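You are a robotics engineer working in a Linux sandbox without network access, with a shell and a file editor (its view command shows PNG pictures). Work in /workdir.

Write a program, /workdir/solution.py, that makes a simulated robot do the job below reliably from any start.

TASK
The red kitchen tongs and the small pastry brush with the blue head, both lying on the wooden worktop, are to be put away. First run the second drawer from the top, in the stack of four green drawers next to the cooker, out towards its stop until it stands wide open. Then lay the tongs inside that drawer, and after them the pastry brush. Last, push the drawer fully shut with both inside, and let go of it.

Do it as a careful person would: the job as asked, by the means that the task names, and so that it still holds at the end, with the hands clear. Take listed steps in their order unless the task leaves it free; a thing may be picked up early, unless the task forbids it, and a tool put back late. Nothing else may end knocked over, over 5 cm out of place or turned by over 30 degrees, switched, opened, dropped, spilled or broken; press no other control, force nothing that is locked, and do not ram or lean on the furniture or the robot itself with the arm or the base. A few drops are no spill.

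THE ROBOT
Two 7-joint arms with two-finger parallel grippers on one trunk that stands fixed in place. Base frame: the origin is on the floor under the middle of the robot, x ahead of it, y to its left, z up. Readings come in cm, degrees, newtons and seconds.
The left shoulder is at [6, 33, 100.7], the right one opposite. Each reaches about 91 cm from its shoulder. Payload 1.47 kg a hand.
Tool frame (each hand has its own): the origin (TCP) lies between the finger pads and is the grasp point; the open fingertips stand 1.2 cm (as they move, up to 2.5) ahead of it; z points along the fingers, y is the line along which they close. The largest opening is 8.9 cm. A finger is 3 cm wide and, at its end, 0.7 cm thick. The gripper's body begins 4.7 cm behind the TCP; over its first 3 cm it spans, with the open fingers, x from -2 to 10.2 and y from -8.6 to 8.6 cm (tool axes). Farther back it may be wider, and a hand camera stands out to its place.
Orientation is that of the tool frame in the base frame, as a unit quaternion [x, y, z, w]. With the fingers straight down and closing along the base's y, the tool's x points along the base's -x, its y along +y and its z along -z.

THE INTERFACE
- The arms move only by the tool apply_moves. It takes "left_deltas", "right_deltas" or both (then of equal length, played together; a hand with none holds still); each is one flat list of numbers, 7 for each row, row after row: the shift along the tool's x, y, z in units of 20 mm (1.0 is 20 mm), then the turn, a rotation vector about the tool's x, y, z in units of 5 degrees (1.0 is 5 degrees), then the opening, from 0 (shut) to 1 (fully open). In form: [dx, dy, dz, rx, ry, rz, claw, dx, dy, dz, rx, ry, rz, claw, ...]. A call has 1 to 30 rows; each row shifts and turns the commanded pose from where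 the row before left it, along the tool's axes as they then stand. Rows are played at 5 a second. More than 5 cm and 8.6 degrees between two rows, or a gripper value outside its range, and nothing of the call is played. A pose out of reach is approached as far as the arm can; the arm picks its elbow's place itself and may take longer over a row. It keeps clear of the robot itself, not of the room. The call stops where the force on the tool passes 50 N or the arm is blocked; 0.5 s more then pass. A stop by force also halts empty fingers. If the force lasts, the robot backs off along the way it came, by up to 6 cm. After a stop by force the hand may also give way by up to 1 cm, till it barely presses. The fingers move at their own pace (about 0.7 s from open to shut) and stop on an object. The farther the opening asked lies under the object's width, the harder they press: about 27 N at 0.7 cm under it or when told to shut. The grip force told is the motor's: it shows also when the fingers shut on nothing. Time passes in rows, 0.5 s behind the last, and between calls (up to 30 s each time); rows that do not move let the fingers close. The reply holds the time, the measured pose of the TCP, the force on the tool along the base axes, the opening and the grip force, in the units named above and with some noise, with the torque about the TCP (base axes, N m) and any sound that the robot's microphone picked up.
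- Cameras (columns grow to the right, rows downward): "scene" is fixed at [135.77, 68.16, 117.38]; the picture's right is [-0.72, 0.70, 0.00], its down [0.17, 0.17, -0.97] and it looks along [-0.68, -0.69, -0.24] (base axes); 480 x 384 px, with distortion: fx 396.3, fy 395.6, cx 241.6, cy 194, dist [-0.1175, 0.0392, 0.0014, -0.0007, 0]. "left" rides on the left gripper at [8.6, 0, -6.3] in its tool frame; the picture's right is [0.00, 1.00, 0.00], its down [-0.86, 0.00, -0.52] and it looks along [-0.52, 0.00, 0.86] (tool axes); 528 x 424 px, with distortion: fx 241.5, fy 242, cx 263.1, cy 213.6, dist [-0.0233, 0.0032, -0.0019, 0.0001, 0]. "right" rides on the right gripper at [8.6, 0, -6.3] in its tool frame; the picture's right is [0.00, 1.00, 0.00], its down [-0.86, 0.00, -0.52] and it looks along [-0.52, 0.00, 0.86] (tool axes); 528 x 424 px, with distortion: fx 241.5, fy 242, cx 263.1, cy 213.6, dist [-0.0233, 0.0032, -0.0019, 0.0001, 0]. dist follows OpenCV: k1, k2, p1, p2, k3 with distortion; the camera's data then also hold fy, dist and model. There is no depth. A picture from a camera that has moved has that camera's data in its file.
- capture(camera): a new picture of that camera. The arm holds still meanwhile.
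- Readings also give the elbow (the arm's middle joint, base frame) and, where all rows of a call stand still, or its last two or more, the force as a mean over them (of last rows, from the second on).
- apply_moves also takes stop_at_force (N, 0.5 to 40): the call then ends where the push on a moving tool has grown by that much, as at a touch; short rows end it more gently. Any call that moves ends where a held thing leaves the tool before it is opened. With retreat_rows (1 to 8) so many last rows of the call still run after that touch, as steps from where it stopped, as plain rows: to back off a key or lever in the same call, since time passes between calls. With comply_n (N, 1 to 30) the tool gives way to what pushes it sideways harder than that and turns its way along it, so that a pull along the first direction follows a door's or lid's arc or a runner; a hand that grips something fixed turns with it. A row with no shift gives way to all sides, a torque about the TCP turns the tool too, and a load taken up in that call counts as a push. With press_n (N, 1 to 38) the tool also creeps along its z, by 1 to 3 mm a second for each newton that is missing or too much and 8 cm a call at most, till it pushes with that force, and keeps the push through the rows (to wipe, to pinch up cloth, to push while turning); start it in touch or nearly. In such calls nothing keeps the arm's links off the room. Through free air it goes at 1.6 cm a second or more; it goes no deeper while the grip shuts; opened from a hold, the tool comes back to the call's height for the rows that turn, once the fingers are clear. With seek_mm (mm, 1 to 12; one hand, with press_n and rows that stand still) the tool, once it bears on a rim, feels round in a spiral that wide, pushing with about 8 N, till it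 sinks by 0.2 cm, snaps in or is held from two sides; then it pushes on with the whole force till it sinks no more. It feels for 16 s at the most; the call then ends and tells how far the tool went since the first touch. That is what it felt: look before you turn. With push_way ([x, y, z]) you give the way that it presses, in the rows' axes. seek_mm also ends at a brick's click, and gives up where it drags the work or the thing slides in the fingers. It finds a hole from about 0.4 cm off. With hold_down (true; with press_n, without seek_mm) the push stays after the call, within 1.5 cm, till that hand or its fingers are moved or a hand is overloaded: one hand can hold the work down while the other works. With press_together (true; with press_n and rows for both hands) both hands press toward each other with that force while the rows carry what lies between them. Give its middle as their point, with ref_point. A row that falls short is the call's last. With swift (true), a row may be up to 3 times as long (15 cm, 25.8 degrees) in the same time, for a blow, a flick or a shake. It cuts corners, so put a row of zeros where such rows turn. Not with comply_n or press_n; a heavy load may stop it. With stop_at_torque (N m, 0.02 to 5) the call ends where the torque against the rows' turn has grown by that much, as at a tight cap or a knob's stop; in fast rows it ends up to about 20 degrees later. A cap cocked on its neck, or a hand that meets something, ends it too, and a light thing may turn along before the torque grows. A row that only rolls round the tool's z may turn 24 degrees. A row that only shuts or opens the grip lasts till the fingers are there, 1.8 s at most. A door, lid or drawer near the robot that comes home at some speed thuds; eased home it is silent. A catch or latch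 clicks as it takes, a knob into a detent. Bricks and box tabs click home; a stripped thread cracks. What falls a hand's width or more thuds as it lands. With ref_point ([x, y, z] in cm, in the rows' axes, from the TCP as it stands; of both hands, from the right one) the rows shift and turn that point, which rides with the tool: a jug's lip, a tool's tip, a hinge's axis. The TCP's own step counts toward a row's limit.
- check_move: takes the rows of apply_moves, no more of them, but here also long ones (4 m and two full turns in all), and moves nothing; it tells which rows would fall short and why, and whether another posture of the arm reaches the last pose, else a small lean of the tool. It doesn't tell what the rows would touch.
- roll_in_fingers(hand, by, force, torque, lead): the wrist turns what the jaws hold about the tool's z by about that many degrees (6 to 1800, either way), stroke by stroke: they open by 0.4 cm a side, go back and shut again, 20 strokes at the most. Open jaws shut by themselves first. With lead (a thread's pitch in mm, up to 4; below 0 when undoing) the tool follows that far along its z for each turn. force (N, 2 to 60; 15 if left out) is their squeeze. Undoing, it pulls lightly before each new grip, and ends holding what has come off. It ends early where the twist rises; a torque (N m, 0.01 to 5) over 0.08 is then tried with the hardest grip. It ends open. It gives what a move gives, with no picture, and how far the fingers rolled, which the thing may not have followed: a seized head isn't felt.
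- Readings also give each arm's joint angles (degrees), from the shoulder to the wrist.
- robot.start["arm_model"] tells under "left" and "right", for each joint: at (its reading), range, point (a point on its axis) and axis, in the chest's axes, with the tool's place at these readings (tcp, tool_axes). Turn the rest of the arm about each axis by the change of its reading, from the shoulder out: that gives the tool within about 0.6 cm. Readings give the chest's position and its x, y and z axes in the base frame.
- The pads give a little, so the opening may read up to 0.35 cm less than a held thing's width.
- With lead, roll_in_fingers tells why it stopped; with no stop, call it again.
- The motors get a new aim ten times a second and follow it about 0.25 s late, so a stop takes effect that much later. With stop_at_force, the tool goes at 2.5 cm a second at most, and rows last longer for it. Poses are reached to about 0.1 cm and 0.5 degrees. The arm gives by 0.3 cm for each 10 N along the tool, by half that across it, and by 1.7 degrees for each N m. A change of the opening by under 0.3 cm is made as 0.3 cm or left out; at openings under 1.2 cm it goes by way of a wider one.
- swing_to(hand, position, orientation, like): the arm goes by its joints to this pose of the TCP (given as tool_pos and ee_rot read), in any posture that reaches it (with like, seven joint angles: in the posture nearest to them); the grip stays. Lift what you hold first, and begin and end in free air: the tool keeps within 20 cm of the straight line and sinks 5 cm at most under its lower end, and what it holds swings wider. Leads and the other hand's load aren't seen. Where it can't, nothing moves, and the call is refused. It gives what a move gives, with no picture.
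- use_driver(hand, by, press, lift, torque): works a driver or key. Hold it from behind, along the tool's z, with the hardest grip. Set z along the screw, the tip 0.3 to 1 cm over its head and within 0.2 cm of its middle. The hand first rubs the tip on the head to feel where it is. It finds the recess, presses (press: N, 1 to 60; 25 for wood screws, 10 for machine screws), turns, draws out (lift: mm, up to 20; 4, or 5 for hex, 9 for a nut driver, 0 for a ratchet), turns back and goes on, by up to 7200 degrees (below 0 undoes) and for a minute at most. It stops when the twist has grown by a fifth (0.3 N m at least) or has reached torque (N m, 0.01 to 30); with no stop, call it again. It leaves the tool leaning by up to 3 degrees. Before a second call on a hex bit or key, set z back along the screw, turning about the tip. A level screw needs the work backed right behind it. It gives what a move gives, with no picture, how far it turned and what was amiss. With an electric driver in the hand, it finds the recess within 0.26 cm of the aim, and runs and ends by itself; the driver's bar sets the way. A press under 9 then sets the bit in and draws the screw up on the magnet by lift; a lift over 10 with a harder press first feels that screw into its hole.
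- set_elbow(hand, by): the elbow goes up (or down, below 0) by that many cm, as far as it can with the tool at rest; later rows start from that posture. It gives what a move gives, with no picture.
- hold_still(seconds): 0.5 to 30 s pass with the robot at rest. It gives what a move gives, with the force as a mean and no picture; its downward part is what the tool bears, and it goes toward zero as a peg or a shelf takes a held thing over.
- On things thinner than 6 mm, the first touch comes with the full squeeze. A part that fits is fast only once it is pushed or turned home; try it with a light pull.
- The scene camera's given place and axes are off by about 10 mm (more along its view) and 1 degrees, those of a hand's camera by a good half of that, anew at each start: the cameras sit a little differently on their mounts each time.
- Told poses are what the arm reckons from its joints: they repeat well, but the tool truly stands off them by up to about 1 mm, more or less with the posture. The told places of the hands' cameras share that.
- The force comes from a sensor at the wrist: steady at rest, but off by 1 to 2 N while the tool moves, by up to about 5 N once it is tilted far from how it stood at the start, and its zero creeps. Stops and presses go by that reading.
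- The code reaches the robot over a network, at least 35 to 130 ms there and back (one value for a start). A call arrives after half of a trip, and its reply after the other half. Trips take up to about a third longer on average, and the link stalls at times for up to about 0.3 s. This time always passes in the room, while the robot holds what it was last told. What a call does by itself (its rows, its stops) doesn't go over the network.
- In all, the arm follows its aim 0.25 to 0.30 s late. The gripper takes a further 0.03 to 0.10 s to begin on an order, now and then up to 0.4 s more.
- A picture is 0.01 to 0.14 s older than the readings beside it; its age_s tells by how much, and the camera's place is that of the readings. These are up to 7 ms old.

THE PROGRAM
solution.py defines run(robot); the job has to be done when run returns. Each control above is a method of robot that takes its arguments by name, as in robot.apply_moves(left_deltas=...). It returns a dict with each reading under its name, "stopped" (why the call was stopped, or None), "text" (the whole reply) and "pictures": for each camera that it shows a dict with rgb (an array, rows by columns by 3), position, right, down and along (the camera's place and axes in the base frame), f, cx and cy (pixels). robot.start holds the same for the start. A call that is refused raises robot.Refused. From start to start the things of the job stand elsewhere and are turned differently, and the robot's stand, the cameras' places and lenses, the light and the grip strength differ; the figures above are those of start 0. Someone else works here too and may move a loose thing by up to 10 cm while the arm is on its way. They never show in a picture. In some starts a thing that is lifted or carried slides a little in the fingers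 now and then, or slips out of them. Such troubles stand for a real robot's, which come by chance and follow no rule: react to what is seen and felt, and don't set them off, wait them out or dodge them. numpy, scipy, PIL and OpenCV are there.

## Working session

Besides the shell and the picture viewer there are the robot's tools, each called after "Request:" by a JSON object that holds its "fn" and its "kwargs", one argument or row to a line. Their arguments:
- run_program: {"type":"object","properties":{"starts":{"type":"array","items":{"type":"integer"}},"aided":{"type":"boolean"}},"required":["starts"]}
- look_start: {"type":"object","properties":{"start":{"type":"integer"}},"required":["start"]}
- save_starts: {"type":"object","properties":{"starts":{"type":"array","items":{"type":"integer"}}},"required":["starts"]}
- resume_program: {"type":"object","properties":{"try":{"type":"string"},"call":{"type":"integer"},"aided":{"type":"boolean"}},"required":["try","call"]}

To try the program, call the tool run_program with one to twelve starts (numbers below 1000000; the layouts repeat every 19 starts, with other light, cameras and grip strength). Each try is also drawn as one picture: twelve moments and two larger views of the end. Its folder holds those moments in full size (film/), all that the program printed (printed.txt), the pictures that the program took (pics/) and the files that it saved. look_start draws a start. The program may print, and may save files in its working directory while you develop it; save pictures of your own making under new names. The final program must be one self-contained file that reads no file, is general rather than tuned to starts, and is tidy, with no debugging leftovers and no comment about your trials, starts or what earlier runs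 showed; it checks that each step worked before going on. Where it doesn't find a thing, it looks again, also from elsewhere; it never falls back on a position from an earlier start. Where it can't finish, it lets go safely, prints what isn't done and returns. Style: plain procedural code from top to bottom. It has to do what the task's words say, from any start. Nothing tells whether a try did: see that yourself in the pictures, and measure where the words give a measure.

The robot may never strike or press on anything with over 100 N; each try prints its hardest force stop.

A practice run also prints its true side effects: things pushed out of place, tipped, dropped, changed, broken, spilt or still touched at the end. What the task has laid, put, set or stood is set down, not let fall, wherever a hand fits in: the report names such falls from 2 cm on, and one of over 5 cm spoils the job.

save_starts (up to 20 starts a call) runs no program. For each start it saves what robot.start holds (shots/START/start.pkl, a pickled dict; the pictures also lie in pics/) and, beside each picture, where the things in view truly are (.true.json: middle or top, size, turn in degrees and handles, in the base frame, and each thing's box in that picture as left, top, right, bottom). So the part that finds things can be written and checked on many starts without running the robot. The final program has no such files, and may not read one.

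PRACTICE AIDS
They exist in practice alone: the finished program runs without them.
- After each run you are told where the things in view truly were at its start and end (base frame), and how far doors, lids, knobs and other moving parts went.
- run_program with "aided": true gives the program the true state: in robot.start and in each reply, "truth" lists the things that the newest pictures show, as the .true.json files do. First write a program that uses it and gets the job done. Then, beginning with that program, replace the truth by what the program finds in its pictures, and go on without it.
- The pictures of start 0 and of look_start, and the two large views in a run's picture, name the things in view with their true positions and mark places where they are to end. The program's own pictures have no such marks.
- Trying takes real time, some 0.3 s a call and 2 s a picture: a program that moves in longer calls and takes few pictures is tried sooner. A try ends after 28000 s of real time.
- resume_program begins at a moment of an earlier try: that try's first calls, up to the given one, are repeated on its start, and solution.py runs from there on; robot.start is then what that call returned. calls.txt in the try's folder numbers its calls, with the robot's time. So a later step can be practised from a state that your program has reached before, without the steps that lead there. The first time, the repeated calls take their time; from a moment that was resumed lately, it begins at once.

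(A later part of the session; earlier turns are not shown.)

View /workdir/v.jpg

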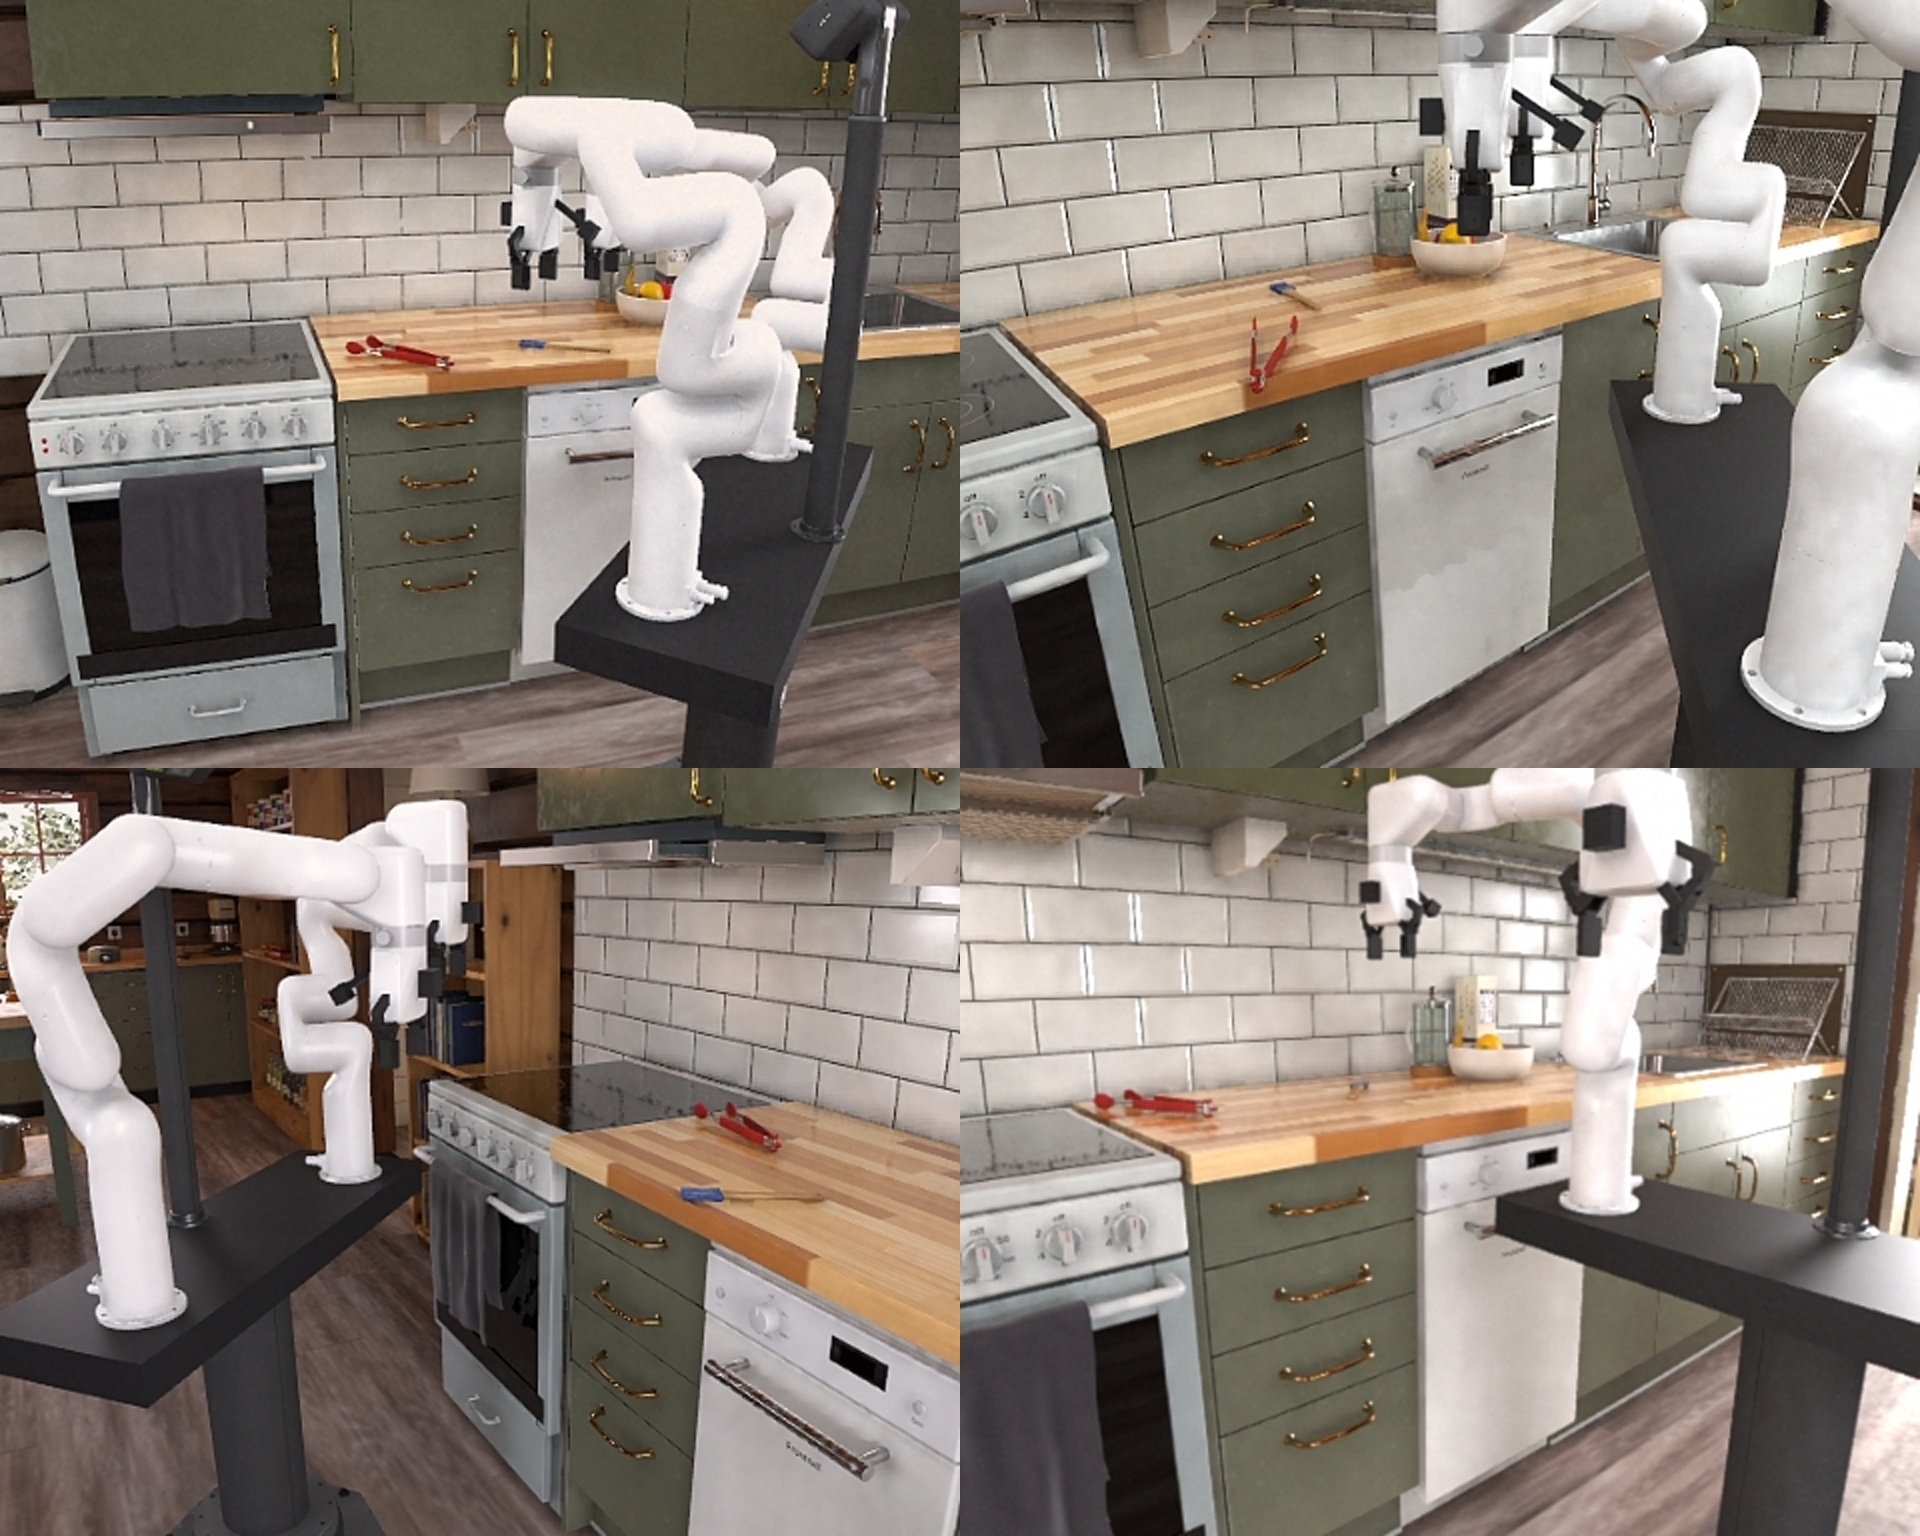

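```bash
cd /workdir; cat > truth.py <<'E'
import pickle,json,numpy as np
def load(s):
    d=pickle.load(open(f'/workdir/shots/{s}/start.pkl','rb'))
    th={}
    for c in ['scene','left','right']:
        for t in json.load(open(f'/workdir/shots/{s}/pics/000_{c}.true.json'))['things']:
            th[t['name']]=t
    dr=th['second left kitchen unit drawer']
    n=np.array(dr['axis']); n/=np.linalg.norm(n)
    h=np.array(dr['handles'][0])
    K=np.eye(4); K[:3,0]=n; K[:3,1]=np.cross([0,0,1],n); K[:2,3]=h[:2]
    return d,th,K
E
python3 - <<'E'
from truth import *
for s in range(19):
    d,th,K=load(s); Ki=np.linalg.inv(K)
    k=lambda p:(Ki@np.r_[p,1])[:2].round(0)
    out=f"{s:2d} base{k([0,0,0])} L{k([6,33,0])} R{k([6,-33,0])}"
    for n in ['tongs','pastry brush']:
        t=th[n]; c=np.array(t['centre'])
        b=[]
        for sh in ([6,33],[6,-33]):
            v=c[:2]-sh; a=(t['yaw']-np.degrees(np.arctan2(v[1],v[0]))+180)%360-180
            b.append(f"{np.linalg.norm(v):.0f}/{a:4.0f}")
        out+=f" | {n[:5]} {k(c)} yawK {(t['yaw']-np.degrees(np.arctan2(K[1,0],K[0,0]))+180)%360-180:4.0f} L {b[0]} R {b[1]}"
    print(out)
E
```

```text
 0 base[59. 42.] L[78. 15.] R[32. 62.] | tongs [-14. -14.] yawK   16 L 96/ 179 R 88/ 137 | pastr [-16.  14.] yawK  -21 L 94/ 159 R 67/ 114
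 1 base[54. 42.] L[73. 15.] R[27. 62.] | tongs [-11.  -7.] yawK  150 L 88/ -45 R 79/ -91 | pastr [-14.  22.] yawK -100 L 88/  85 R 57/  36
 2 base[ 54. -37.] L[ 27. -57.] R[ 73. -10.] | tongs [-31.  -8.] yawK -106 L 75/ 114 R 104/  75 | pastr [-9. 21.] yawK  -30 L 86/-145 R 88/ 171
 3 base[54. 42.] L[73. 15.] R[27. 62.] | tongs [-31.  16.] yawK    2 L 104/-177 R 74/ 144 | pastr [-18.  34.] yawK    5 L 93/-163 R 53/ 153
 4 base[54. 42.] L[87. 36.] R[21. 36.] | tongs [-38. -14.] yawK -159 L 134/  -1 R 77/ -19 | pastr [-34.  28.] yawK  140 L 122/ -44 R 56/ -49
 5 base[54. 42.] L[73. 15.] R[27. 62.] | tongs [ -8. -11.] yawK -120 L 85/  43 R 80/  -4 | pastr [-10.  50.] yawK   37 L 90/-120 R 38/-160
 6 base[54. 37.] L[73. 10.] R[27. 57.] | tongs [-26.  -9.] yawK   35 L 102/-156 R 85/ 164 | pastr [-6. 28.] yawK -118 L 81/  75 R 43/  21
 7 base[ 54. -47.] L[ 27. -67.] R[ 73. -20.] | tongs [-11. -19.] yawK    0 L 61/-129 R 85/-180 | pastr [-15.  -9.] yawK -169 L 71/  65 R 89/  18
 8 base[54. 42.] L[73. 15.] R[27. 62.] | tongs [-9.  7.] yawK  140 L 82/ -45 R 65/ -97 | pastr [-10.  27.] yawK -167 L 84/  21 R 50/ -31
 9 base[54. 42.] L[73. 15.] R[27. 62.] | tongs [-12.  -7.] yawK -142 L 88/  24 R 79/ -22 | pastr [-12.  32.] yawK -121 L 87/  70 R 49/  21
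10 base[59. 42.] L[78. 15.] R[32. 62.] | tongs [-15.  -0.] yawK  170 L 95/ -19 R 78/ -63 | pastr [-24.  28.] yawK    7 L 103/-166 R 65/ 155
11 base[ 54. -37.] L[ 27. -57.] R[ 73. -10.] | tongs [-24.  -8.] yawK -110 L 70/ 113 R 98/  71 | pastr [-19.  18.] yawK  -98 L 88/ 141 R 96/  99
12 base[54. 42.] L[73. 15.] R[27. 62.] | tongs [-9.  4.] yawK  145 L 83/ -42 R 68/ -93 | pastr [-36.  26.] yawK  172 L 110/  -2 R 72/ -37
13 base[ 54. -37.] L[ 27. -57.] R[ 73. -10.] | tongs [-33.  -8.] yawK   89 L 77/ -52 R 107/ -90 | pastr [-4. -9.] yawK   87 L 57/ -35 R 77/ -92
14 base[54. 33.] L[73.  5.] R[27. 52.] | tongs [-24. -16.] yawK   19 L 99/-173 R 84/ 146 | pastr [-24.   3.] yawK -156 L 98/  23 R 71/ -20
15 base[59. 17.] L[ 78. -10.] R[32. 37.] | tongs [-34.  -9.] yawK -155 L 112/  26 R 79/ -10 | pastr [-47.  15.] yawK  130 L 127/ -38 R 81/ -65
16 base[54. 42.] L[73. 15.] R[27. 62.] | tongs [-16.  -0.] yawK -153 L 91/  17 R 75/ -28 | pastr [-18.  42.] yawK   11 L 96/-153 R 49/ 167
17 base[59. 42.] L[78. 15.] R[32. 62.] | tongs [-15.  -3.] yawK    5 L 95/ 174 R 79/ 131 | pastr [-8. 24.] yawK   46 L 87/-128 R 55/-177
18 base[59. 42.] L[78. 15.] R[32. 62.] | tongs [-20.   3.] yawK -148 L 99/  25 R 78/ -17 | pastr [-19.  26.] yawK  178 L 98/   4 R 62/ -37
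```

```bash
mkdir -p /workdir/dev; cd /workdir; cat > dev/base.py <<'E'
import numpy as np, cv2, pickle, json
from scipy.spatial.transform import Rotation as Rot
np.set_printoptions(precision=2,suppress=True,linewidth=160)
UP=np.array([0,0,1.])
def unit(v): 
    v=np.asarray(v,float); return v/np.linalg.norm(v)
def pose(st,h): return np.array(st[h+'_tool_pos'],float),Rot.from_quat(st[h+'_ee_rot']).as_matrix()
def frame(z,x=None,y=None):
    z=unit(z)
    if x is not None:
        x=unit(np.asarray(x,float)-z*np.dot(x,z)); y=np.cross(z,x)
    else:
        y=unit(np.asarray(y,float)-z*np.dot(y,z)); x=np.cross(y,z)
    return np.column_stack([x,y,z])
def rows_to(p,R,p1,R1,claw,step=3.0,turn=7.0):
    rv=Rot.from_matrix(R.T@R1).as_rotvec()
    n=int(max(1,np.ceil(np.linalg.norm(p1-p)/step),np.ceil(np.degrees(np.linalg.norm(rv))/turn)))
    out=[]
    for i in range(n):
        Ri=R@Rot.from_rotvec(rv*i/n).as_matrix()
        out.append(list(Ri.T@(p1-p)/n/2)+list(np.degrees(rv)/n/5)+[claw])
    return out
class S: pass
def init(robot):
    S.robot=robot; S.st=robot.start; S.claw={'left':1.,'right':1.}; S.log=[]
def show(h,tag=''):
    st=S.st
    print(tag,h,'t',st['time_s'],'p',st[h+'_tool_pos'],'q',st[h+'_joint angles'],'F',st[h+'_contact_force'],'M',st[h+'_moment'],'w',st[h+'_grip_width'],st[h+'_grasp_force'],'stop',st['stopped'])
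def play(h,rows,**kw):
    for i in range(0,len(rows),30):
        S.st=S.robot.apply_moves(**{h+'_deltas':[float(x) for r in rows[i:i+30] for x in r]},**kw)
        S.log.append({k:v for k,v in S.st.items() if k!='pictures'})
        if S.st['stopped']: break
    return S.st
def move(h,p1,R1=None,claw=None,step=3.0,turn=7.0,**kw):
    p,R=pose(S.st,h)
    if R1 is None: R1=R
    if claw is not None: S.claw[h]=claw
    play(h,rows_to(p,R,np.asarray(p1,float),R1,S.claw[h],step,turn),**kw)
    p2,R2=pose(S.st,h)
    show(h,'move err %.2f %.2f'%(np.linalg.norm(p2-p1),np.degrees(Rot.from_matrix(R2.T@R1).magnitude())))
    return S.st
def grip(h,claw,n=1):
    S.claw[h]=claw
    play(h,[[0]*6+[claw]]*n); show(h,'grip')
def snap(c):
    r=S.robot.capture(camera=c); return r
def kframe(st):
    dr=[t for t in st['truth'] if 'drawer' in t['name']][0]
    n=unit(dr['axis']); h=np.array(dr['handles'][0])-n*dr['now']
    return h,n,np.cross(UP,n)
E
cat > dev/ex1.py <<'E'
def run(robot):
    init(robot)
    print(robot.start['truth'])
    h,n,v=kframe(robot.start)
    K=lambda a,b,z: np.array([h[0],h[1],0])+a*n+b*v+z*UP
    def tilt(t): return -n*np.cos(np.radians(t))-UP*np.sin(np.radians(t))
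    # right hand: look at tongs and brush
    move('right',K(5,20,108),frame(-UP,x=[-1,0,0]))
    print(S.st['text']); print(S.st.keys(), S.st.get('pictures',{}).keys())
    r=snap('right'); print(r['text'], r.keys())
    move('right',K(-6,7,102),frame(-UP,x=[-1,0,0])); snap('right')
    move('right',K(-6,7,95),frame(-UP,x=[-1,0,0])); snap('right')
    move('right',K(-25,28,101),frame(-UP,x=[-1,0,0])); snap('right')
    move('right',K(-32,28,94),frame(-UP,x=[-1,0,0])); snap('right')
    move('right',K(-10,45,104),frame(-UP,x=[-1,0,0])); snap('right')
    move('left',K(25,0,100),frame(-UP,x=n)); snap('left')
    move('left',K(22,0,85),frame(-UP,x=n)); snap('left')
    move('left',K(20,0,72),frame(tilt(70),x=n)); snap('left')
    move('left',K(20,0,72),frame(tilt(60),x=v)); snap('left')
    move('left',K(10,0,70),frame(tilt(35),x=v)); snap('left')
    move('left',K(5,0,66),frame(tilt(35),x=v)); snap('left')
    snap('scene')
E
cat dev/base.py dev/ex1.py > solution.py
```

```text
(no output)
```

Request:
{"fn": "run_program", "kwargs": {
  "starts": [12],
  "aided": true
}}

```text
start 12: the program ran to its end; ended at 30 s after 25 calls; force stops 0; side effects: none; picture: runs/002_start12/film.png
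truly, at the start (base frame, cm): second left kitchen unit drawer middle [85.4, -25.3, 61.0], slid to 0.0 (shut 0.0, open 45.5); tongs middle [71.8, -17.7, 88.2], turned -80.0 degrees; pastry brush middle [75.0, -52.2, 87.6], turned -53.0 degrees; dishwasher program dial middle [45.4, -33.1, 75.1], turned to 0.0 degrees (shut 0.0, open 240.0); dishwasher power button middle [53.1, -26.6, 74.5], slid to -0.0 (shut 0.0, open 0.2)
truly, at the end (base frame, cm): second left kitchen unit drawer middle [85.4, -25.3, 61.0], slid to 0.0 (shut 0.0, open 45.5); tongs middle [71.8, -17.7, 88.2], turned -80.0 degrees; pastry brush middle [75.0, -52.2, 87.6], turned -53.0 degrees; lemon middle [46.3, -72.4, 94.7], turned 169.0 degrees; clementine middle [43.6, -71.7, 89.8], turned 135.0 degrees; clementine middle [49.2, -72.7, 89.7], turned 136.0 degrees; top left kitchen unit drawer middle [85.4, -25.3, 74.5], slid to 0.0 (shut 0.0, open 45.5); fruit bowl middle [46.0, -75.7, 90.9], turned 135.0 degrees; dishwasher program dial middle [45.4, -33.1, 75.1], turned to 0.0 degrees (shut 0.0, open 240.0); banana middle [53.0, -76.9, 94.2], turned 175.0 degrees; cooker front right knob middle [89.6, 13.2, 78.7], turned to 180.0 degrees (shut 180.0, open 0.0); third left kitchen unit drawer middle [85.4, -25.3, 47.4], slid to 0.0 (shut 0.0, open 45.5); pepper middle [46.2, -79.5, 91.2], turned 164.0 degrees; cooker back right knob middle [95.2, 18.9, 78.7], turned to 180.0 degrees (shut 180.0, open 0.0); coffee press lid middle [60.5, -84.5, 104.6], turned 135.0 degrees; coffee press plunger middle [60.5, -84.5, 93.6], slid to 12.5 (shut 0.0, open 12.5)
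truly, parts that move: second left kitchen unit drawer slides from 0 (shut) to 455 (open) mm: 0 at the start, 0 to 0 on the way, 0 at the end; dishwasher program dial turns from 0 (shut) to 240 (open) degrees: 0 at the start, 0 to 0 on the way, 0 at the end; dishwasher power button slides from 0 (shut) to 2 (open) mm: -0 at the start, -0 to -0 on the way, -0 at the end; top left kitchen unit drawer slides from 0 (shut) to 455 (open) mm: 0 at the start, 0 to 0 on the way, 0 at the end; cooker front right knob turns from 180 (shut) to 0 (open) degrees: 180 at the start, 180 to 180 on the way, 180 at the end; coffee press plunger slides from 0 (shut) to 125 (open) mm: 125 at the start, 125 to 125 on the way, 125 at the end; cooker back right knob turns from 180 (shut) to 0 (open) degrees: 180 at the start, 180 to 180 on the way, 180 at the end; third left kitchen unit drawer slides from 0 (shut) to 455 (open) mm: 0 at the start, 0 to 0 on the way, 0 at the end
 z of: [330.0, -10.0]
chest position: [-0.01, 0.01, 100.71]
chest axes: [[1.0, 0.0001, 0.0], [-0.0001, 1.0, 0.0], [0.0, 0.0, 1.0]]
dict_keys(['stopped', 'text', 'time_s', 'left_tool_pos', 'left_ee_rot', 'left_contact_force', 'left_moment', 'left_grip_width', 'left_grasp_force', 'left_joint angles', 'left_elbow', 'right_tool_pos', 'right_ee_rot', 'right_contact_force', 'right_moment', 'right_grip_width', 'right_grasp_force', 'right_joint angles', 'right_elbow', "right joints allow a turn about the tool's z of", 'chest position', 'chest axes', 'truth', 'pictures']) dict_keys([])
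taken dict_keys(['stopped', 'text', 'taken', 'truth', 'pictures'])
move err 0.14 0.00 right t 4.3 p [67.65, -17.46, 102.13] q [32.7, 39.1, -33.5, 58.0, 20.4, 88.1, -175.2] F [-0.1, -0.2, 0.6] M [0.04, -0.02, -0.01] w 8.87 0.1 stop None
move err 0.13 0.00 right t 5.7 p [67.66, -17.5, 94.87] q [33.2, 37.7, -29.2, 71.4, 18.0, 75.4, -175.3] F [-0.3, 0.3, 0.5] M [-0.06, -0.04, 0.0] w 8.87 0.0 stop None
move err 0.15 0.28 right t 9.3 p [66.39, -45.68, 101.01] q [-45.6, 40.3, 55.8, 68.4, -32.5, 86.6, -175.3] F [0.0, 0.0, 0.0] M [0.0, -0.01, 0.0] w 8.87 0.1 stop None
move err 0.12 0.36 right t 11.6 p [71.22, -50.84, 93.97] q [-42.1, 63.4, 70.8, 49.8, -57.7, 93.7, -175.5] F [-0.1, 0.3, 0.3] M [-0.03, 0.0, 0.0] w 8.87 0.1 stop None
move err 0.12 0.40 right t 15.2 p [43.65, -47.29, 103.94] q [-110.8, 51.9, 119.1, 116.6, -43.7, 94.0, -162.5] F [0.4, 0.1, 0.1] M [-0.01, 0.06, 0.0] w 8.87 0.1 stop None
move err 0.09 0.36 left t 19.0 p [50.72, 9.34, 99.92] q [144.9, -69.5, -70.1, 98.7, -65.8, 105.4, -154.6] F [-0.2, 0.3, 0.4] M [-0.05, -0.02, 0.01] w 8.87 0.0 stop None
move err 0.10 0.37 left t 21.1 p [52.89, 7.17, 85.02] q [146.1, -78.8, -84.8, 105.2, -78.1, 91.8, -152.8] F [0.3, 0.4, 0.2] M [-0.06, 0.05, 0.0] w 8.87 0.1 stop None
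move err 0.10 0.07 left t 23.0 p [54.26, 5.84, 72.1] q [135.9, -93.2, -99.5, 118.1, -107.9, 66.0, -147.5] F [0.3, 0.2, 0.0] M [-0.02, 0.03, -0.01] w 8.87 0.1 stop None
move err 0.14 0.26 left t 26.5 p [54.39, 5.8, 71.96] q [129.8, -96.6, -103.0, 122.8, -119.6, 56.9, -54.8] F [0.5, -0.1, 0.1] M [0.0, 0.05, -0.02] w 8.87 0.0 stop None
move err 0.05 0.13 left t 28.1 p [61.32, -1.23, 70.05] q [141.6, -102.8, -110.1, 102.5, -151.5, 28.5, -35.4] F [0.4, 0.2, -0.4] M [-0.06, -0.03, -0.05] w 8.87 0.1 stop None
move err 0.02 0.13 left t 29.4 p [64.85, -4.75, 66.01] q [154.0, -106.1, -110.3, 84.7, -151.4, 22.2, -34.5] F [0.7, 0.0, -0.2] M [-0.04, 0.02, -0.05] w 8.87 0.1 stop None
```

```bash
cd /workdir; ls runs/002_start12 runs/002_start12/pics | head -70; head -c 2500 runs/002_start12/printed.txt | tail -c 1500; cat > mont.py <<'E'
import sys,cv2,numpy as np,glob,os
def mont(files,out,cols=3,scale=1.0):
    ims=[]
    for f in files:
        i=cv2.imread(f) if isinstance(f,str) else f.copy()
        i=cv2.resize(i,(int(528*scale),int(424*scale)),interpolation=cv2.INTER_AREA if scale<1 else cv2.INTER_CUBIC)
        if isinstance(f,str): cv2.putText(i,os.path.basename(f)[:-4],(3,14),0,0.5,(0,255,255),1)
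        ims.append(i)
    while len(ims)%cols: ims.append(np.zeros_like(ims[0]))
    cv2.imwrite(out,np.vstack([np.hstack(ims[r:r+cols]) for r in range(0,len(ims),cols)]))
if __name__=='__main__':
    mont(sys.argv[3:],'/workdir/v.jpg',int(sys.argv[1]),float(sys.argv[2]))
E
python3 mont.py 3 1 $(ls runs/002_start12/pics/*.png | grep -v 000_ | head -12)
```

```text
runs/002_start12:
calls.txt
film
film.png
pics
printed.txt
solution.py

runs/002_start12/pics:
000_left.json
000_left.png
000_right.json
000_right.png
000_scene.json
000_scene.png
002_right.json
002_right.png
004_right.json
004_right.png
007_right.json
007_right.png
009_right.json
009_right.png
012_right.json
012_right.png
014_right.json
014_right.png
017_left.json
017_left.png
019_left.json
019_left.png
021_left.json
021_left.png
024_left.json
024_left.png
026_left.json
026_left.png
028_left.json
028_left.png
029_scene.json
029_scene.png
.0, -52.2, 100.5, -2.4, 81.5, -160.6] F [0.1, 0.0, 0.5] M [-0.01, 0.02, 0.0] w 8.87 0.1 stop None
time_s: 2.2
left_tool_pos: [38.09, 9.03, 112.09]
left_ee_rot: [0.0, 1.0, 0.0, 0.0]
left_contact_force: [-0.1, 0.0, 0.0]
left_moment: [0.01, -0.02, 0.0]
left_grip_width: 8.87
left_grasp_force: 0.0
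left_joint angles: [37.8, -14.2, -0.9, 106.5, -0.2, 87.7, -143.1]
left_elbow: [4.41, 34.32, 130.38]
right_tool_pos: [50.75, -18.92, 107.98]
right_ee_rot: [0.001, 1.0, 0.0, -0.001]
right_contact_force: [0.1, 0.0, 0.5]
right_moment: [-0.01, 0.02, 0.0]
right_grip_width: 8.87
right_grasp_force: 0.1
right_joint angles: [71.1, -3.0, -52.2, 100.5, -2.4, 81.5, -160.6]
right_elbow: [10.49, -32.8, 130.1]
right joints allow a turn about the tool's z of: [330.0, -10.0]
chest position: [-0.01, 0.01, 100.71]
chest axes: [[1.0, 0.0001, 0.0], [-0.0001, 1.0, 0.0], [0.0, 0.0, 1.0]]
dict_keys(['stopped', 'text', 'time_s', 'left_tool_pos', 'left_ee_rot', 'left_contact_force', 'left_moment', 'left_grip_width', 'left_grasp_force', 'left_joint angles', 'left_elbow', 'right_tool_pos', 'right_ee_rot', 'right_contact_force', 'right_moment', 'right_grip_width', 'right_grasp_force', 'right_joint angles', 'right_elbow', "right joints allow a turn about the tool's z of", 'chest position', 'chest axes', 'truth', 'pictures']) dict_keys([])
taken dict_keys(['stopped', 'text', 'taken', 'truth', 'pictures'])
move err 0.14 0.00 right t 4.3 p [67.65, -17.46, 102.13] q [32.7, 39.1, -33.5, 58.0, 20.4, 88.1, -175.2] F [-0.1, -
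```

View /workdir/v.jpg

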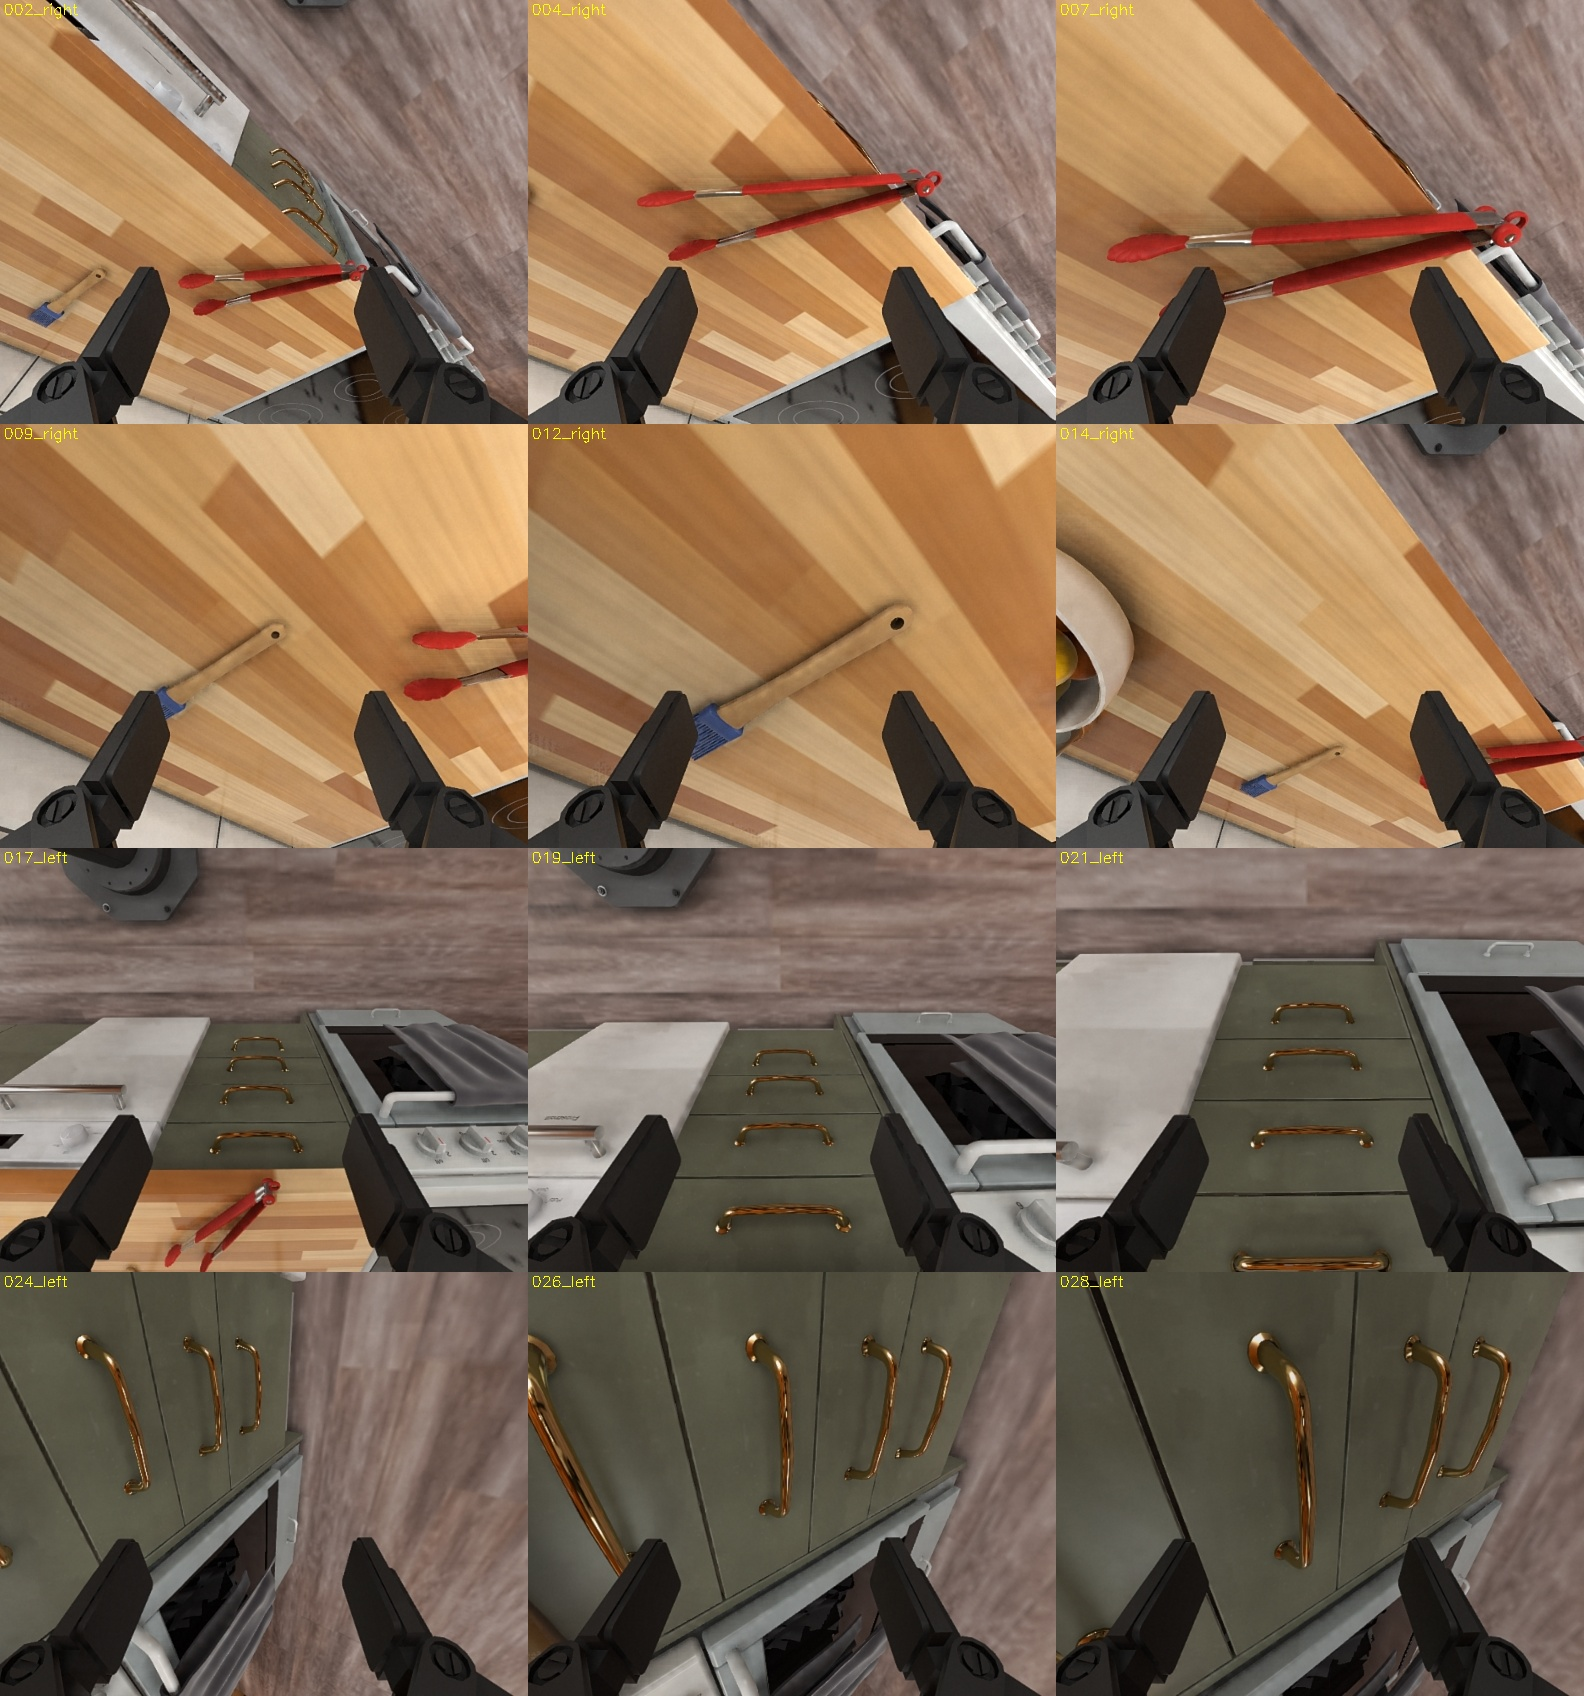

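```bash
cd /workdir; cat > dev/cam.py <<'E'
import numpy as np, cv2, json, glob, os
from scipy.spatial.transform import Rotation as Rot
from scipy.optimize import least_squares
np.set_printoptions(precision=2,suppress=True,linewidth=160)
def loadpic(f):
    f=f.replace('.png','')
    p=json.load(open(f+'.json'))
    for k in ('position','right','down','along','dist'): p[k]=np.array(p[k],float)
    p['rgb']=cv2.imread(f+'.png')[:,:,::-1].copy(); p['file']=f
    return p
def camR(p): return np.column_stack([p['right'],p['down'],p['along']])
def fix(p,x):
    q=dict(p); R=camR(p); q['position']=p['position']+R@x[:3]
    R=R@Rot.from_rotvec(np.radians(x[3:6])).as_matrix()
    q['right'],q['down'],q['along']=R.T
    return q
def Km(p): return np.array([[p['f'],0,p['cx']],[0,p['fy'],p['cy']],[0,0,1]])
def proj(p,P):
    c=(np.atleast_2d(P)-p['position'])@camR(p)
    x=c[:,0]/c[:,2]; y=c[:,1]/c[:,2]; r=x*x+y*y; k1,k2,p1,p2,k3=p['dist']
    s=1+k1*r+k2*r*r
    return np.c_[p['f']*(x*s+2*p1*x*y+p2*(r+2*x*x))+p['cx'],p['fy']*(y*s+p1*(r+2*y*y)+2*p2*x*y)+p['cy']]
def rays(p,uv):
    n=cv2.undistortPoints(np.array(uv,float).reshape(-1,1,2),Km(p),p['dist']).reshape(-1,2)
    d=np.c_[n,np.ones(len(n))]@camR(p).T
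    return d/np.linalg.norm(d,axis=1,keepdims=True)
def onplane(p,uv,n,c):
    d=rays(p,uv); t=(c-p['position']@n)/(d@n); return p['position']+d*t[:,None]
def tri(obs):
    A=np.zeros((3,3));b=np.zeros(3)
    for p,uv in obs:
        d=rays(p,[uv])[0]; M=np.eye(3)-np.outer(d,d); A+=M; b+=M@p['position']
    X=np.linalg.solve(A,b)
    return X,[float(np.linalg.norm(proj(p,X)[0]-uv).round(1)) for p,uv in obs]
def selfcal(pics):
    sift=cv2.SIFT_create(contrastThreshold=0.01)
    F=[sift.detectAndCompute(cv2.cvtColor(p['rgb'],cv2.COLOR_RGB2GRAY),None) for p in pics]
    pairs=[]
    for i in range(len(pics)):
        for j in range(i):
            if np.linalg.norm(pics[i]['position']-pics[j]['position'])<2: continue
            m=[a for a,b in cv2.BFMatcher().knnMatch(F[i][1],F[j][1],k=2) if a.distance<0.7*b.distance]
            a=np.array([F[i][0][k.queryIdx].pt for k in m]); b=np.array([F[j][0][k.trainIdx].pt for k in m])
            if len(a)<5: continue
            ok=np.linalg.norm(a-b,axis=1)>4
            if ok.sum()>3: pairs.append((i,j,a[ok]-0.25,b[ok]-0.25))
    def res(x):
        P=[fix(p,x) for p in pics]; out=[]
        for i,j,a,b in pairs:
            da,db=rays(P[i],a),rays(P[j],b); t=P[i]['position']-P[j]['position']; t/=np.linalg.norm(t)
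            na,nb=np.cross(t,da),np.cross(t,db)
            out.append(240*(na*db).sum(1)/np.sqrt((na**2).sum(1)+(nb**2).sum(1)))
        return np.concatenate(out+[x[:6]*1.0])
    r=least_squares(res,np.zeros(6),loss='cauchy',f_scale=2.0)
    r=least_squares(res,r.x,loss='cauchy',f_scale=0.4)
    print('selfcal',r.x,'n',len(r.fun),'med',np.median(abs(r.fun)),'before',np.median(abs(res(np.zeros(6)))))
    return r.x
E
python3 - <<'E'
import sys; sys.path.insert(0,'dev')
from cam import *
from truth import load
d,th,K=load(12); Ki=np.linalg.inv(K); k=lambda P:(np.atleast_2d(P)-K[:3,3])@K[:3,:3]
L={os.path.basename(f)[:3]:loadpic(f) for f in sorted(glob.glob('runs/002_start12/pics/*left.png'))}
Rr={os.path.basename(f)[:3]:loadpic(f) for f in sorted(glob.glob('runs/002_start12/pics/*right.png'))}
xl=selfcal(list(L.values())); xr=selfcal(list(Rr.values()))
L={a:fix(p,xl) for a,p in L.items()}; Rr={a:fix(p,xr) for a,p in Rr.items()}
def T(name,*o):
    X,e=tri([(L[a],np.array([u%528,v%424],float)) for a,u,v in o]); print(name,k(X)[0],e)
T('h2 foot +v',('019',740,1141),('021',1256,1142),('024',85,1346),('026',756,1346),('028',1260,1350))
T('h2 foot -v',('019',828,1141),('021',1367,1142),('024',131,1486),('026',766,1507),('028',1283,1551))
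T('h1 foot +v',('017',214,1149),('019',722,1226))
T('h1 foot -v',('017',298,1149),('019',845,1226))
T('h3 foot +v',('019',751,1092),('021',1268,1067),('024',187,1343),('026',867,1346),('028',1411,1346))
T('h4 foot +v',('019',757,1063),('021',1275,1020),('024',239,1343),('026',927,1346),('028',1477,1347))
n=K[:3,0]; c=K[:3,3]@n
for a,pts in [('019',[(720,1057),(700,1113),(672,1178),(878,1115),(905,1178),(857,1070),(727,1030),(660,1176)]),('021',[(1208,1193),(1435,1196),(1218,1100),(1420,1100),(1230,1040),(1403,1040),(1243,964),(1383,964)])]:
    print(a,k(onplane(L[a],[(u%528,v%424) for u,v in pts],n,c-3.0)))
Z=np.array([0,0,1.])
print('edge',k(onplane(Rr['004'],[(732-528,0),(975-528,288),(940-528,308)],Z,87)))
print('edge',k(onplane(Rr['002'],[(215,417),(362,348),(100,398-0)],Z,87)))
print('edge',k(onplane(Rr['014'],[(1345-1056,0),(1556-1056,738-424),(1056-1056,775-424),(1230-1056,846-424)],Z,87)))
print('brush',k(onplane(Rr['012'],[(897-528,623-424),(912-528,614-424),(730-528,715-424),(715-528,706-424),(742-528,731-424)],Z,88)))
print('tongs',k(onplane(Rr['004'],[(637-528,202),(669-528,258),(940-528,178),(920-528,183)],Z,88.5)))
print(k(th['tongs']['centre']),k(th['tongs']['handles'][0]),k(th['pastry brush']['centre']),k(th['pastry brush']['handles'][0]))
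E
```

```text
selfcal [ 0.75  0.01  0.24 -0.45  0.74  0.19] n 1962 med 0.17349717833203665 before 2.60381539758142
selfcal [-0.15 -0.04 -0.04  0.18 -0.27  0.01] n 2817 med 0.16069572809599472 before 0.21600133160830093
h2 foot +v [-3.84  7.82 62.51] [1.0, 0.7, 0.3, 1.5, 1.8]
h2 foot -v [-3.94 -7.85 62.48] [0.4, 1.5, 1.4, 1.0, 0.8]
h1 foot +v [-3.91  7.82 76.1 ] [0.1, 0.1]
h1 foot -v [-3.63 -7.9  76.45] [0.5, 0.8]
h3 foot +v [-3.91  7.73 48.99] [1.7, 1.0, 1.2, 0.8, 2.3]
h4 foot +v [-3.88  7.64 36.8 ] [1.3, 1.1, 0.6, 1.4, 1.3]
019 [[ -3.    17.36  35.07]
 [ -3.    16.33  56.36]
 [ -3.    16.41  69.98]
 [ -3.   -18.27  57.27]
 [ -3.   -18.12  70.41]
 [ -3.   -18.05  41.62]
 [ -3.    19.1   17.69]
 [ -3.    18.33  69.66]]
021 [[ -3.    12.61  69.27]
 [ -3.   -15.22  69.85]
 [ -3.    14.54  56.29]
 [ -3.   -16.91  56.47]
 [ -3.    15.46  43.5 ]
 [ -3.   -17.14  43.61]
 [ -3.    18.06  16.62]
 [ -3.   -18.13  16.55]]
edge [[  0.09  19.06  87.  ]
 [ -0.34 -20.09  87.  ]
 [ -5.38 -20.47  87.  ]]
edge [[-56.64 -21.79  87.  ]
 [ -9.02 -21.26  87.  ]
 [-69.04   5.79  87.  ]]
edge [[  0.34  53.28  87.  ]
 [ -1.02   3.59  87.  ]
 [-68.07  54.69  87.  ]
 [-70.98  15.33  87.  ]]
brush [[-26.35  25.63  88.  ]
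 [-25.45  25.52  88.  ]
 [-39.12  27.82  88.  ]
 [-39.13  29.15  88.  ]
 [-39.91  26.08  88.  ]]
tongs [[-17.68  16.12  88.5 ]
 [-21.67  10.43  88.5 ]
 [  3.45  -1.74  88.5 ]
 [  1.94  -0.9   88.5 ]]
[[-9.05  4.24 88.2 ]] [[-5.66  3.68 88.1 ]] [[-35.71  26.38  87.6 ]] [[-31.82  25.88  87.5 ]]
```

```bash
cd /workdir; cat > dev/kin.py <<'E'
def skew(a):
    return np.array([[0,-a[2],a[1]],[a[2],0,-a[0]],[-a[1],a[0],0]])
def make_arm(start,h):
    m=start['arm_model'][h]
    C=np.array(start['chest axes']).T; c=np.array(start['chest position'])
    ax=np.array([unit(C@a) for a in np.array(m['axis'])])
    U,_,V=np.linalg.svd(C@np.array(m['tool_axes']).T)
    return dict(at=np.radians(m['at']),lim=np.radians(m['range']),pt=np.array(m['point'])@C.T+c,ax=ax,tcp=C@m['tcp']+c,R=U@V,S=np.array([skew(a) for a in ax]))
def fk(A,q):
    q=np.atleast_2d(q); d=q-A['at']; N=len(q)
    R=np.tile(np.eye(3),(N,1,1)); t=np.zeros((N,3)); pts=[]; axs=[]
    for j in range(7):
        S_=A['S'][j]; p=A['pt'][j]
        pts.append(R@p+t); axs.append(R@A['ax'][j])
        Q=np.eye(3)+np.sin(d[:,j])[:,None,None]*S_+(1-np.cos(d[:,j]))[:,None,None]*(S_@S_)
        R=R@Q; t=pts[-1]-R@p
    return R@A['tcp']+t,R@A['R'],np.stack(pts,1),np.stack(axs,1)
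def jac(p,pts,axs):
    return np.concatenate([np.cross(axs,p[:,None]-pts)/100,axs],2).transpose(0,2,1)
E
cat > dev/t1.py <<'E'
import sys,re; sys.path.insert(0,'/workdir')
exec(open('/workdir/dev/base.py').read()); exec(open('/workdir/dev/kin.py').read())
from truth import load
d,th,K=load(12)
for h in ('right','left'):
    A=make_arm(d,h); q=np.radians(d[h+'_joint angles'])
    for l in open('/workdir/runs/002_start12/printed.txt'):
        m=re.search(h+r' t .* p (\[.*?\]) q (\[.*?\])',l)
        if not m: continue
        p1=np.array(eval(m[1])); q1=np.radians(eval(m[2]))
        pe,Re,_,_=fk(A,q1); p0,R0,_,_=fk(A,q)
        rv=Rot.from_matrix(R0[0].T@Re[0]).as_rotvec(); qq=q.copy()
        for s in np.linspace(0,1,200):
            pt=p0[0]+s*(pe[0]-p0[0]); Rt=R0[0]@Rot.from_rotvec(s*rv).as_matrix()
            p,R,pts,axs=fk(A,qq); e=np.r_[(pt-p[0])/100,Rot.from_matrix(Rt@R[0].T).as_rotvec()]
            qq=qq+np.linalg.pinv(jac(p,pts,axs)[0])@e
        print(h,'fkerr',(pe[0]-p1),'\n   real',np.degrees(q1),'\n   pinv',np.degrees(qq))
        q=q1
E
python3 dev/t1.py; cat runs/002_start12/calls.txt | head -8 | cut -c1-200
```

```text
right fkerr [-0.01 -0.07 -0.03] 
   real [  71.1   -3.   -52.2  100.5   -2.4   81.5 -160.6] 
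   pinv [  72.58   -3.1   -53.59  100.5    -2.53   81.5  -160.5 ]
right fkerr [-0.01  0.05 -0.06] 
   real [  32.7   39.1  -33.5   58.    20.4   88.1 -175.2] 
   pinv [  38.19   42.23  -45.42   57.46   28.61   90.13 -178.69]
right fkerr [-0.01  0.01 -0.02] 
   real [  33.2   37.7  -29.2   71.4   18.    75.4 -175.3] 
   pinv [  35.75   38.7   -33.43   71.24   20.84   76.02 -176.73]
right fkerr [-0.04 -0.08  0.06] 
   real [ -45.6   40.3   55.8   68.4  -32.5   86.6 -175.3] 
   pinv [  10.85   33.34  -34.84   69.39   18.43   82.49 -201.86]
right fkerr [-0.01 -0.02 -0.02] 
   real [ -42.1   63.4   70.8   49.8  -57.7   93.7 -175.5] 
   pinv [ -37.08   55.09   49.13   51.35  -38.32   86.49 -180.5 ]
right fkerr [ 0.01 -0.02  0.03] 
   real [-110.8   51.9  119.1  116.6  -43.7   94.  -162.5] 
   pinv [-111.33   51.2   119.06  116.68  -43.17   93.48 -162.96]
left fkerr [-0.06 -0.06  0.06] 
   real [ 144.9  -69.5  -70.1   98.7  -65.8  105.4 -154.6] 
   pinv [  35.27    6.     -7.63  104.37    0.76   69.88 -197.71]
left fkerr [0.02 0.04 0.02] 
   real [ 146.1  -78.8  -84.8  105.2  -78.1   91.8 -152.8] 
   pinv [ 146.2   -79.73  -84.18  105.16  -78.83   92.65 -152.66]
left fkerr [-0.07 -0.01  0.04] 
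   real [ 135.9  -93.2  -99.5  118.1 -107.9   66.  -147.5] 
   pinv [ 136.07  -92.29  -99.95  118.04 -107.39   65.18 -147.27]
left fkerr [0.01 0.07 0.05] 
   real [ 129.8  -96.6 -103.   122.8 -119.6   56.9  -54.8] 
   pinv [ 126.77 -110.8   -97.99  124.25 -125.5    68.27  -61.45]
left fkerr [-0.01  0.03  0.01] 
   real [ 141.6 -102.8 -110.1  102.5 -151.5   28.5  -35.4] 
   pinv [ 137.18 -114.8  -104.79  104.45 -149.99   34.52  -49.82]
left fkerr [-0.02  0.05 -0.  ] 
   real [ 154.  -106.1 -110.3   84.7 -151.4   22.2  -34.5] 
   pinv [ 152.99 -108.5  -108.55   85.22 -150.84   23.44  -38.09]
1 2.2 s apply_moves
2 2.3 s capture
3 4.3 s apply_moves
4 4.4 s capture
5 5.7 s apply_moves
6 5.8 s capture
7 9.3 s apply_moves
8 9.4 s capture
```

```bash
cd /workdir; python3 - <<'E'
import sys; sys.path.insert(0,'dev')
from cam import *
from truth import load
Z=np.array([0,0,1.])
def kp(s,c='scene'):
    d,th,K=load(s); p=loadpic(f'shots/{s}/pics/000_{c}'); q=dict(p)
    q['position']=(p['position']-K[:3,3])@K[:3,:3]
    for a in('right','down','along'): q[a]=p[a]@K[:3,:3]
    return p,q
b9,k9=kp(9); b12,k12=kp(12); b2,k2=kp(2); b4,k4=kp(4)
h=lambda u,v:np.array([(u%960)/2,(v%768)/2])
print('plate',onplane(b9,[h(556,620),h(775,690),h(872,447),h(818,528)],Z,74),onplane(b12,[h(1610,381),h(1778,383)],Z,74),onplane(b2,[h(140,1368),h(422,1163),h(187,1220)],Z,74),onplane(b4,[h(1497,1197),h(1850,1228)],Z,74))
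print('plate bottom',tri([(b9,h(556,660)),(b2,h(418,1195))]))
print('visor R',tri([(k9,h(331,120)),(k2,h(655,843))]), 'visor L',tri([(k9,h(38,122)),(k2,h(500,850))]))
print('cab L bottom',tri([(k9,h(38,98)),(k2,h(538,826))]))
print('white thing',tri([(k9,h(440,143)),(k4,h(1245,874)),(k12,h(1172,56))]))
print('cooker top front R',tri([(k9,h(333,390)),(k4,h(1180,1160)),(k12,h(1095,420))]))
print('cooker handle R',tri([(k9,h(322,466)),(k4,h(1178,1287)),(k12,h(1102,555))]))
print('worktop back L',tri([(k9,h(309,318)),(k4,h(1073,1102)),(k12,h(1002,321))]))
print('dw handle L',tri([(k9,h(570,457)),(k2,h(708,1363)),(k12,h(1434,465))]))
print('dw handle R',tri([(k2,h(868,1472)),(k12,h(1555,418))]))
for s in (4,12):
    d,th,K=load(s)
    for n,P in dict(bowl=[46.0,-75.7,90.9],press=[60.5,-84.5,104.6]).items():
        if s==12: print(n,(np.array(P)-K[:3,3])@K[:3,:3])
E
```

```text
plate [[ 16.64  46.52  74.  ]
 [-13.61  48.01  74.  ]
 [-12.69 -43.51  74.  ]
 [ -9.72   0.15  74.  ]] [[ 18.35 -42.36  74.  ]
 [-11.94 -44.64  74.  ]] [[ 18.28 -46.19  74.  ]
 [ 18.34  45.31  74.  ]
 [ -8.04  -0.12  74.  ]] [[ 14.98 -48.9   74.  ]
 [-13.96  -0.77  74.  ]]
plate bottom (array([17.11, 45.36, 66.68]), [0.5, 0.3])
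visor R (array([-19.89, -19.07, 137.98]), [0.9, 1.0]) visor L (array([-19.33, -76.45, 138.8 ]), [0.0, 0.1])
cab L bottom (array([-29.84, -77.8 , 143.92]), [1.3, 1.1])
white thing (array([-48.1 ,   9.37, 130.85]), [2.0, 4.4, 5.2])
cooker top front R (array([ -1.69, -23.82,  85.5 ]), [2.7, 4.9, 2.0])
cooker handle R (array([  3.69, -27.32,  70.37]), [1.7, 3.8, 3.7])
worktop back L (array([-53.41, -24.56,  87.79]), [2.7, 5.4, 4.2])
dw handle L (array([ 1.27, 27.31, 65.32]), [1.1, 4.1, 4.3])
dw handle R (array([ 0.97, 56.19, 65.28]), [4.5, 2.8])
bowl [-31.82  63.5   90.9 ]
press [-48.3   59.47 104.6 ]
```

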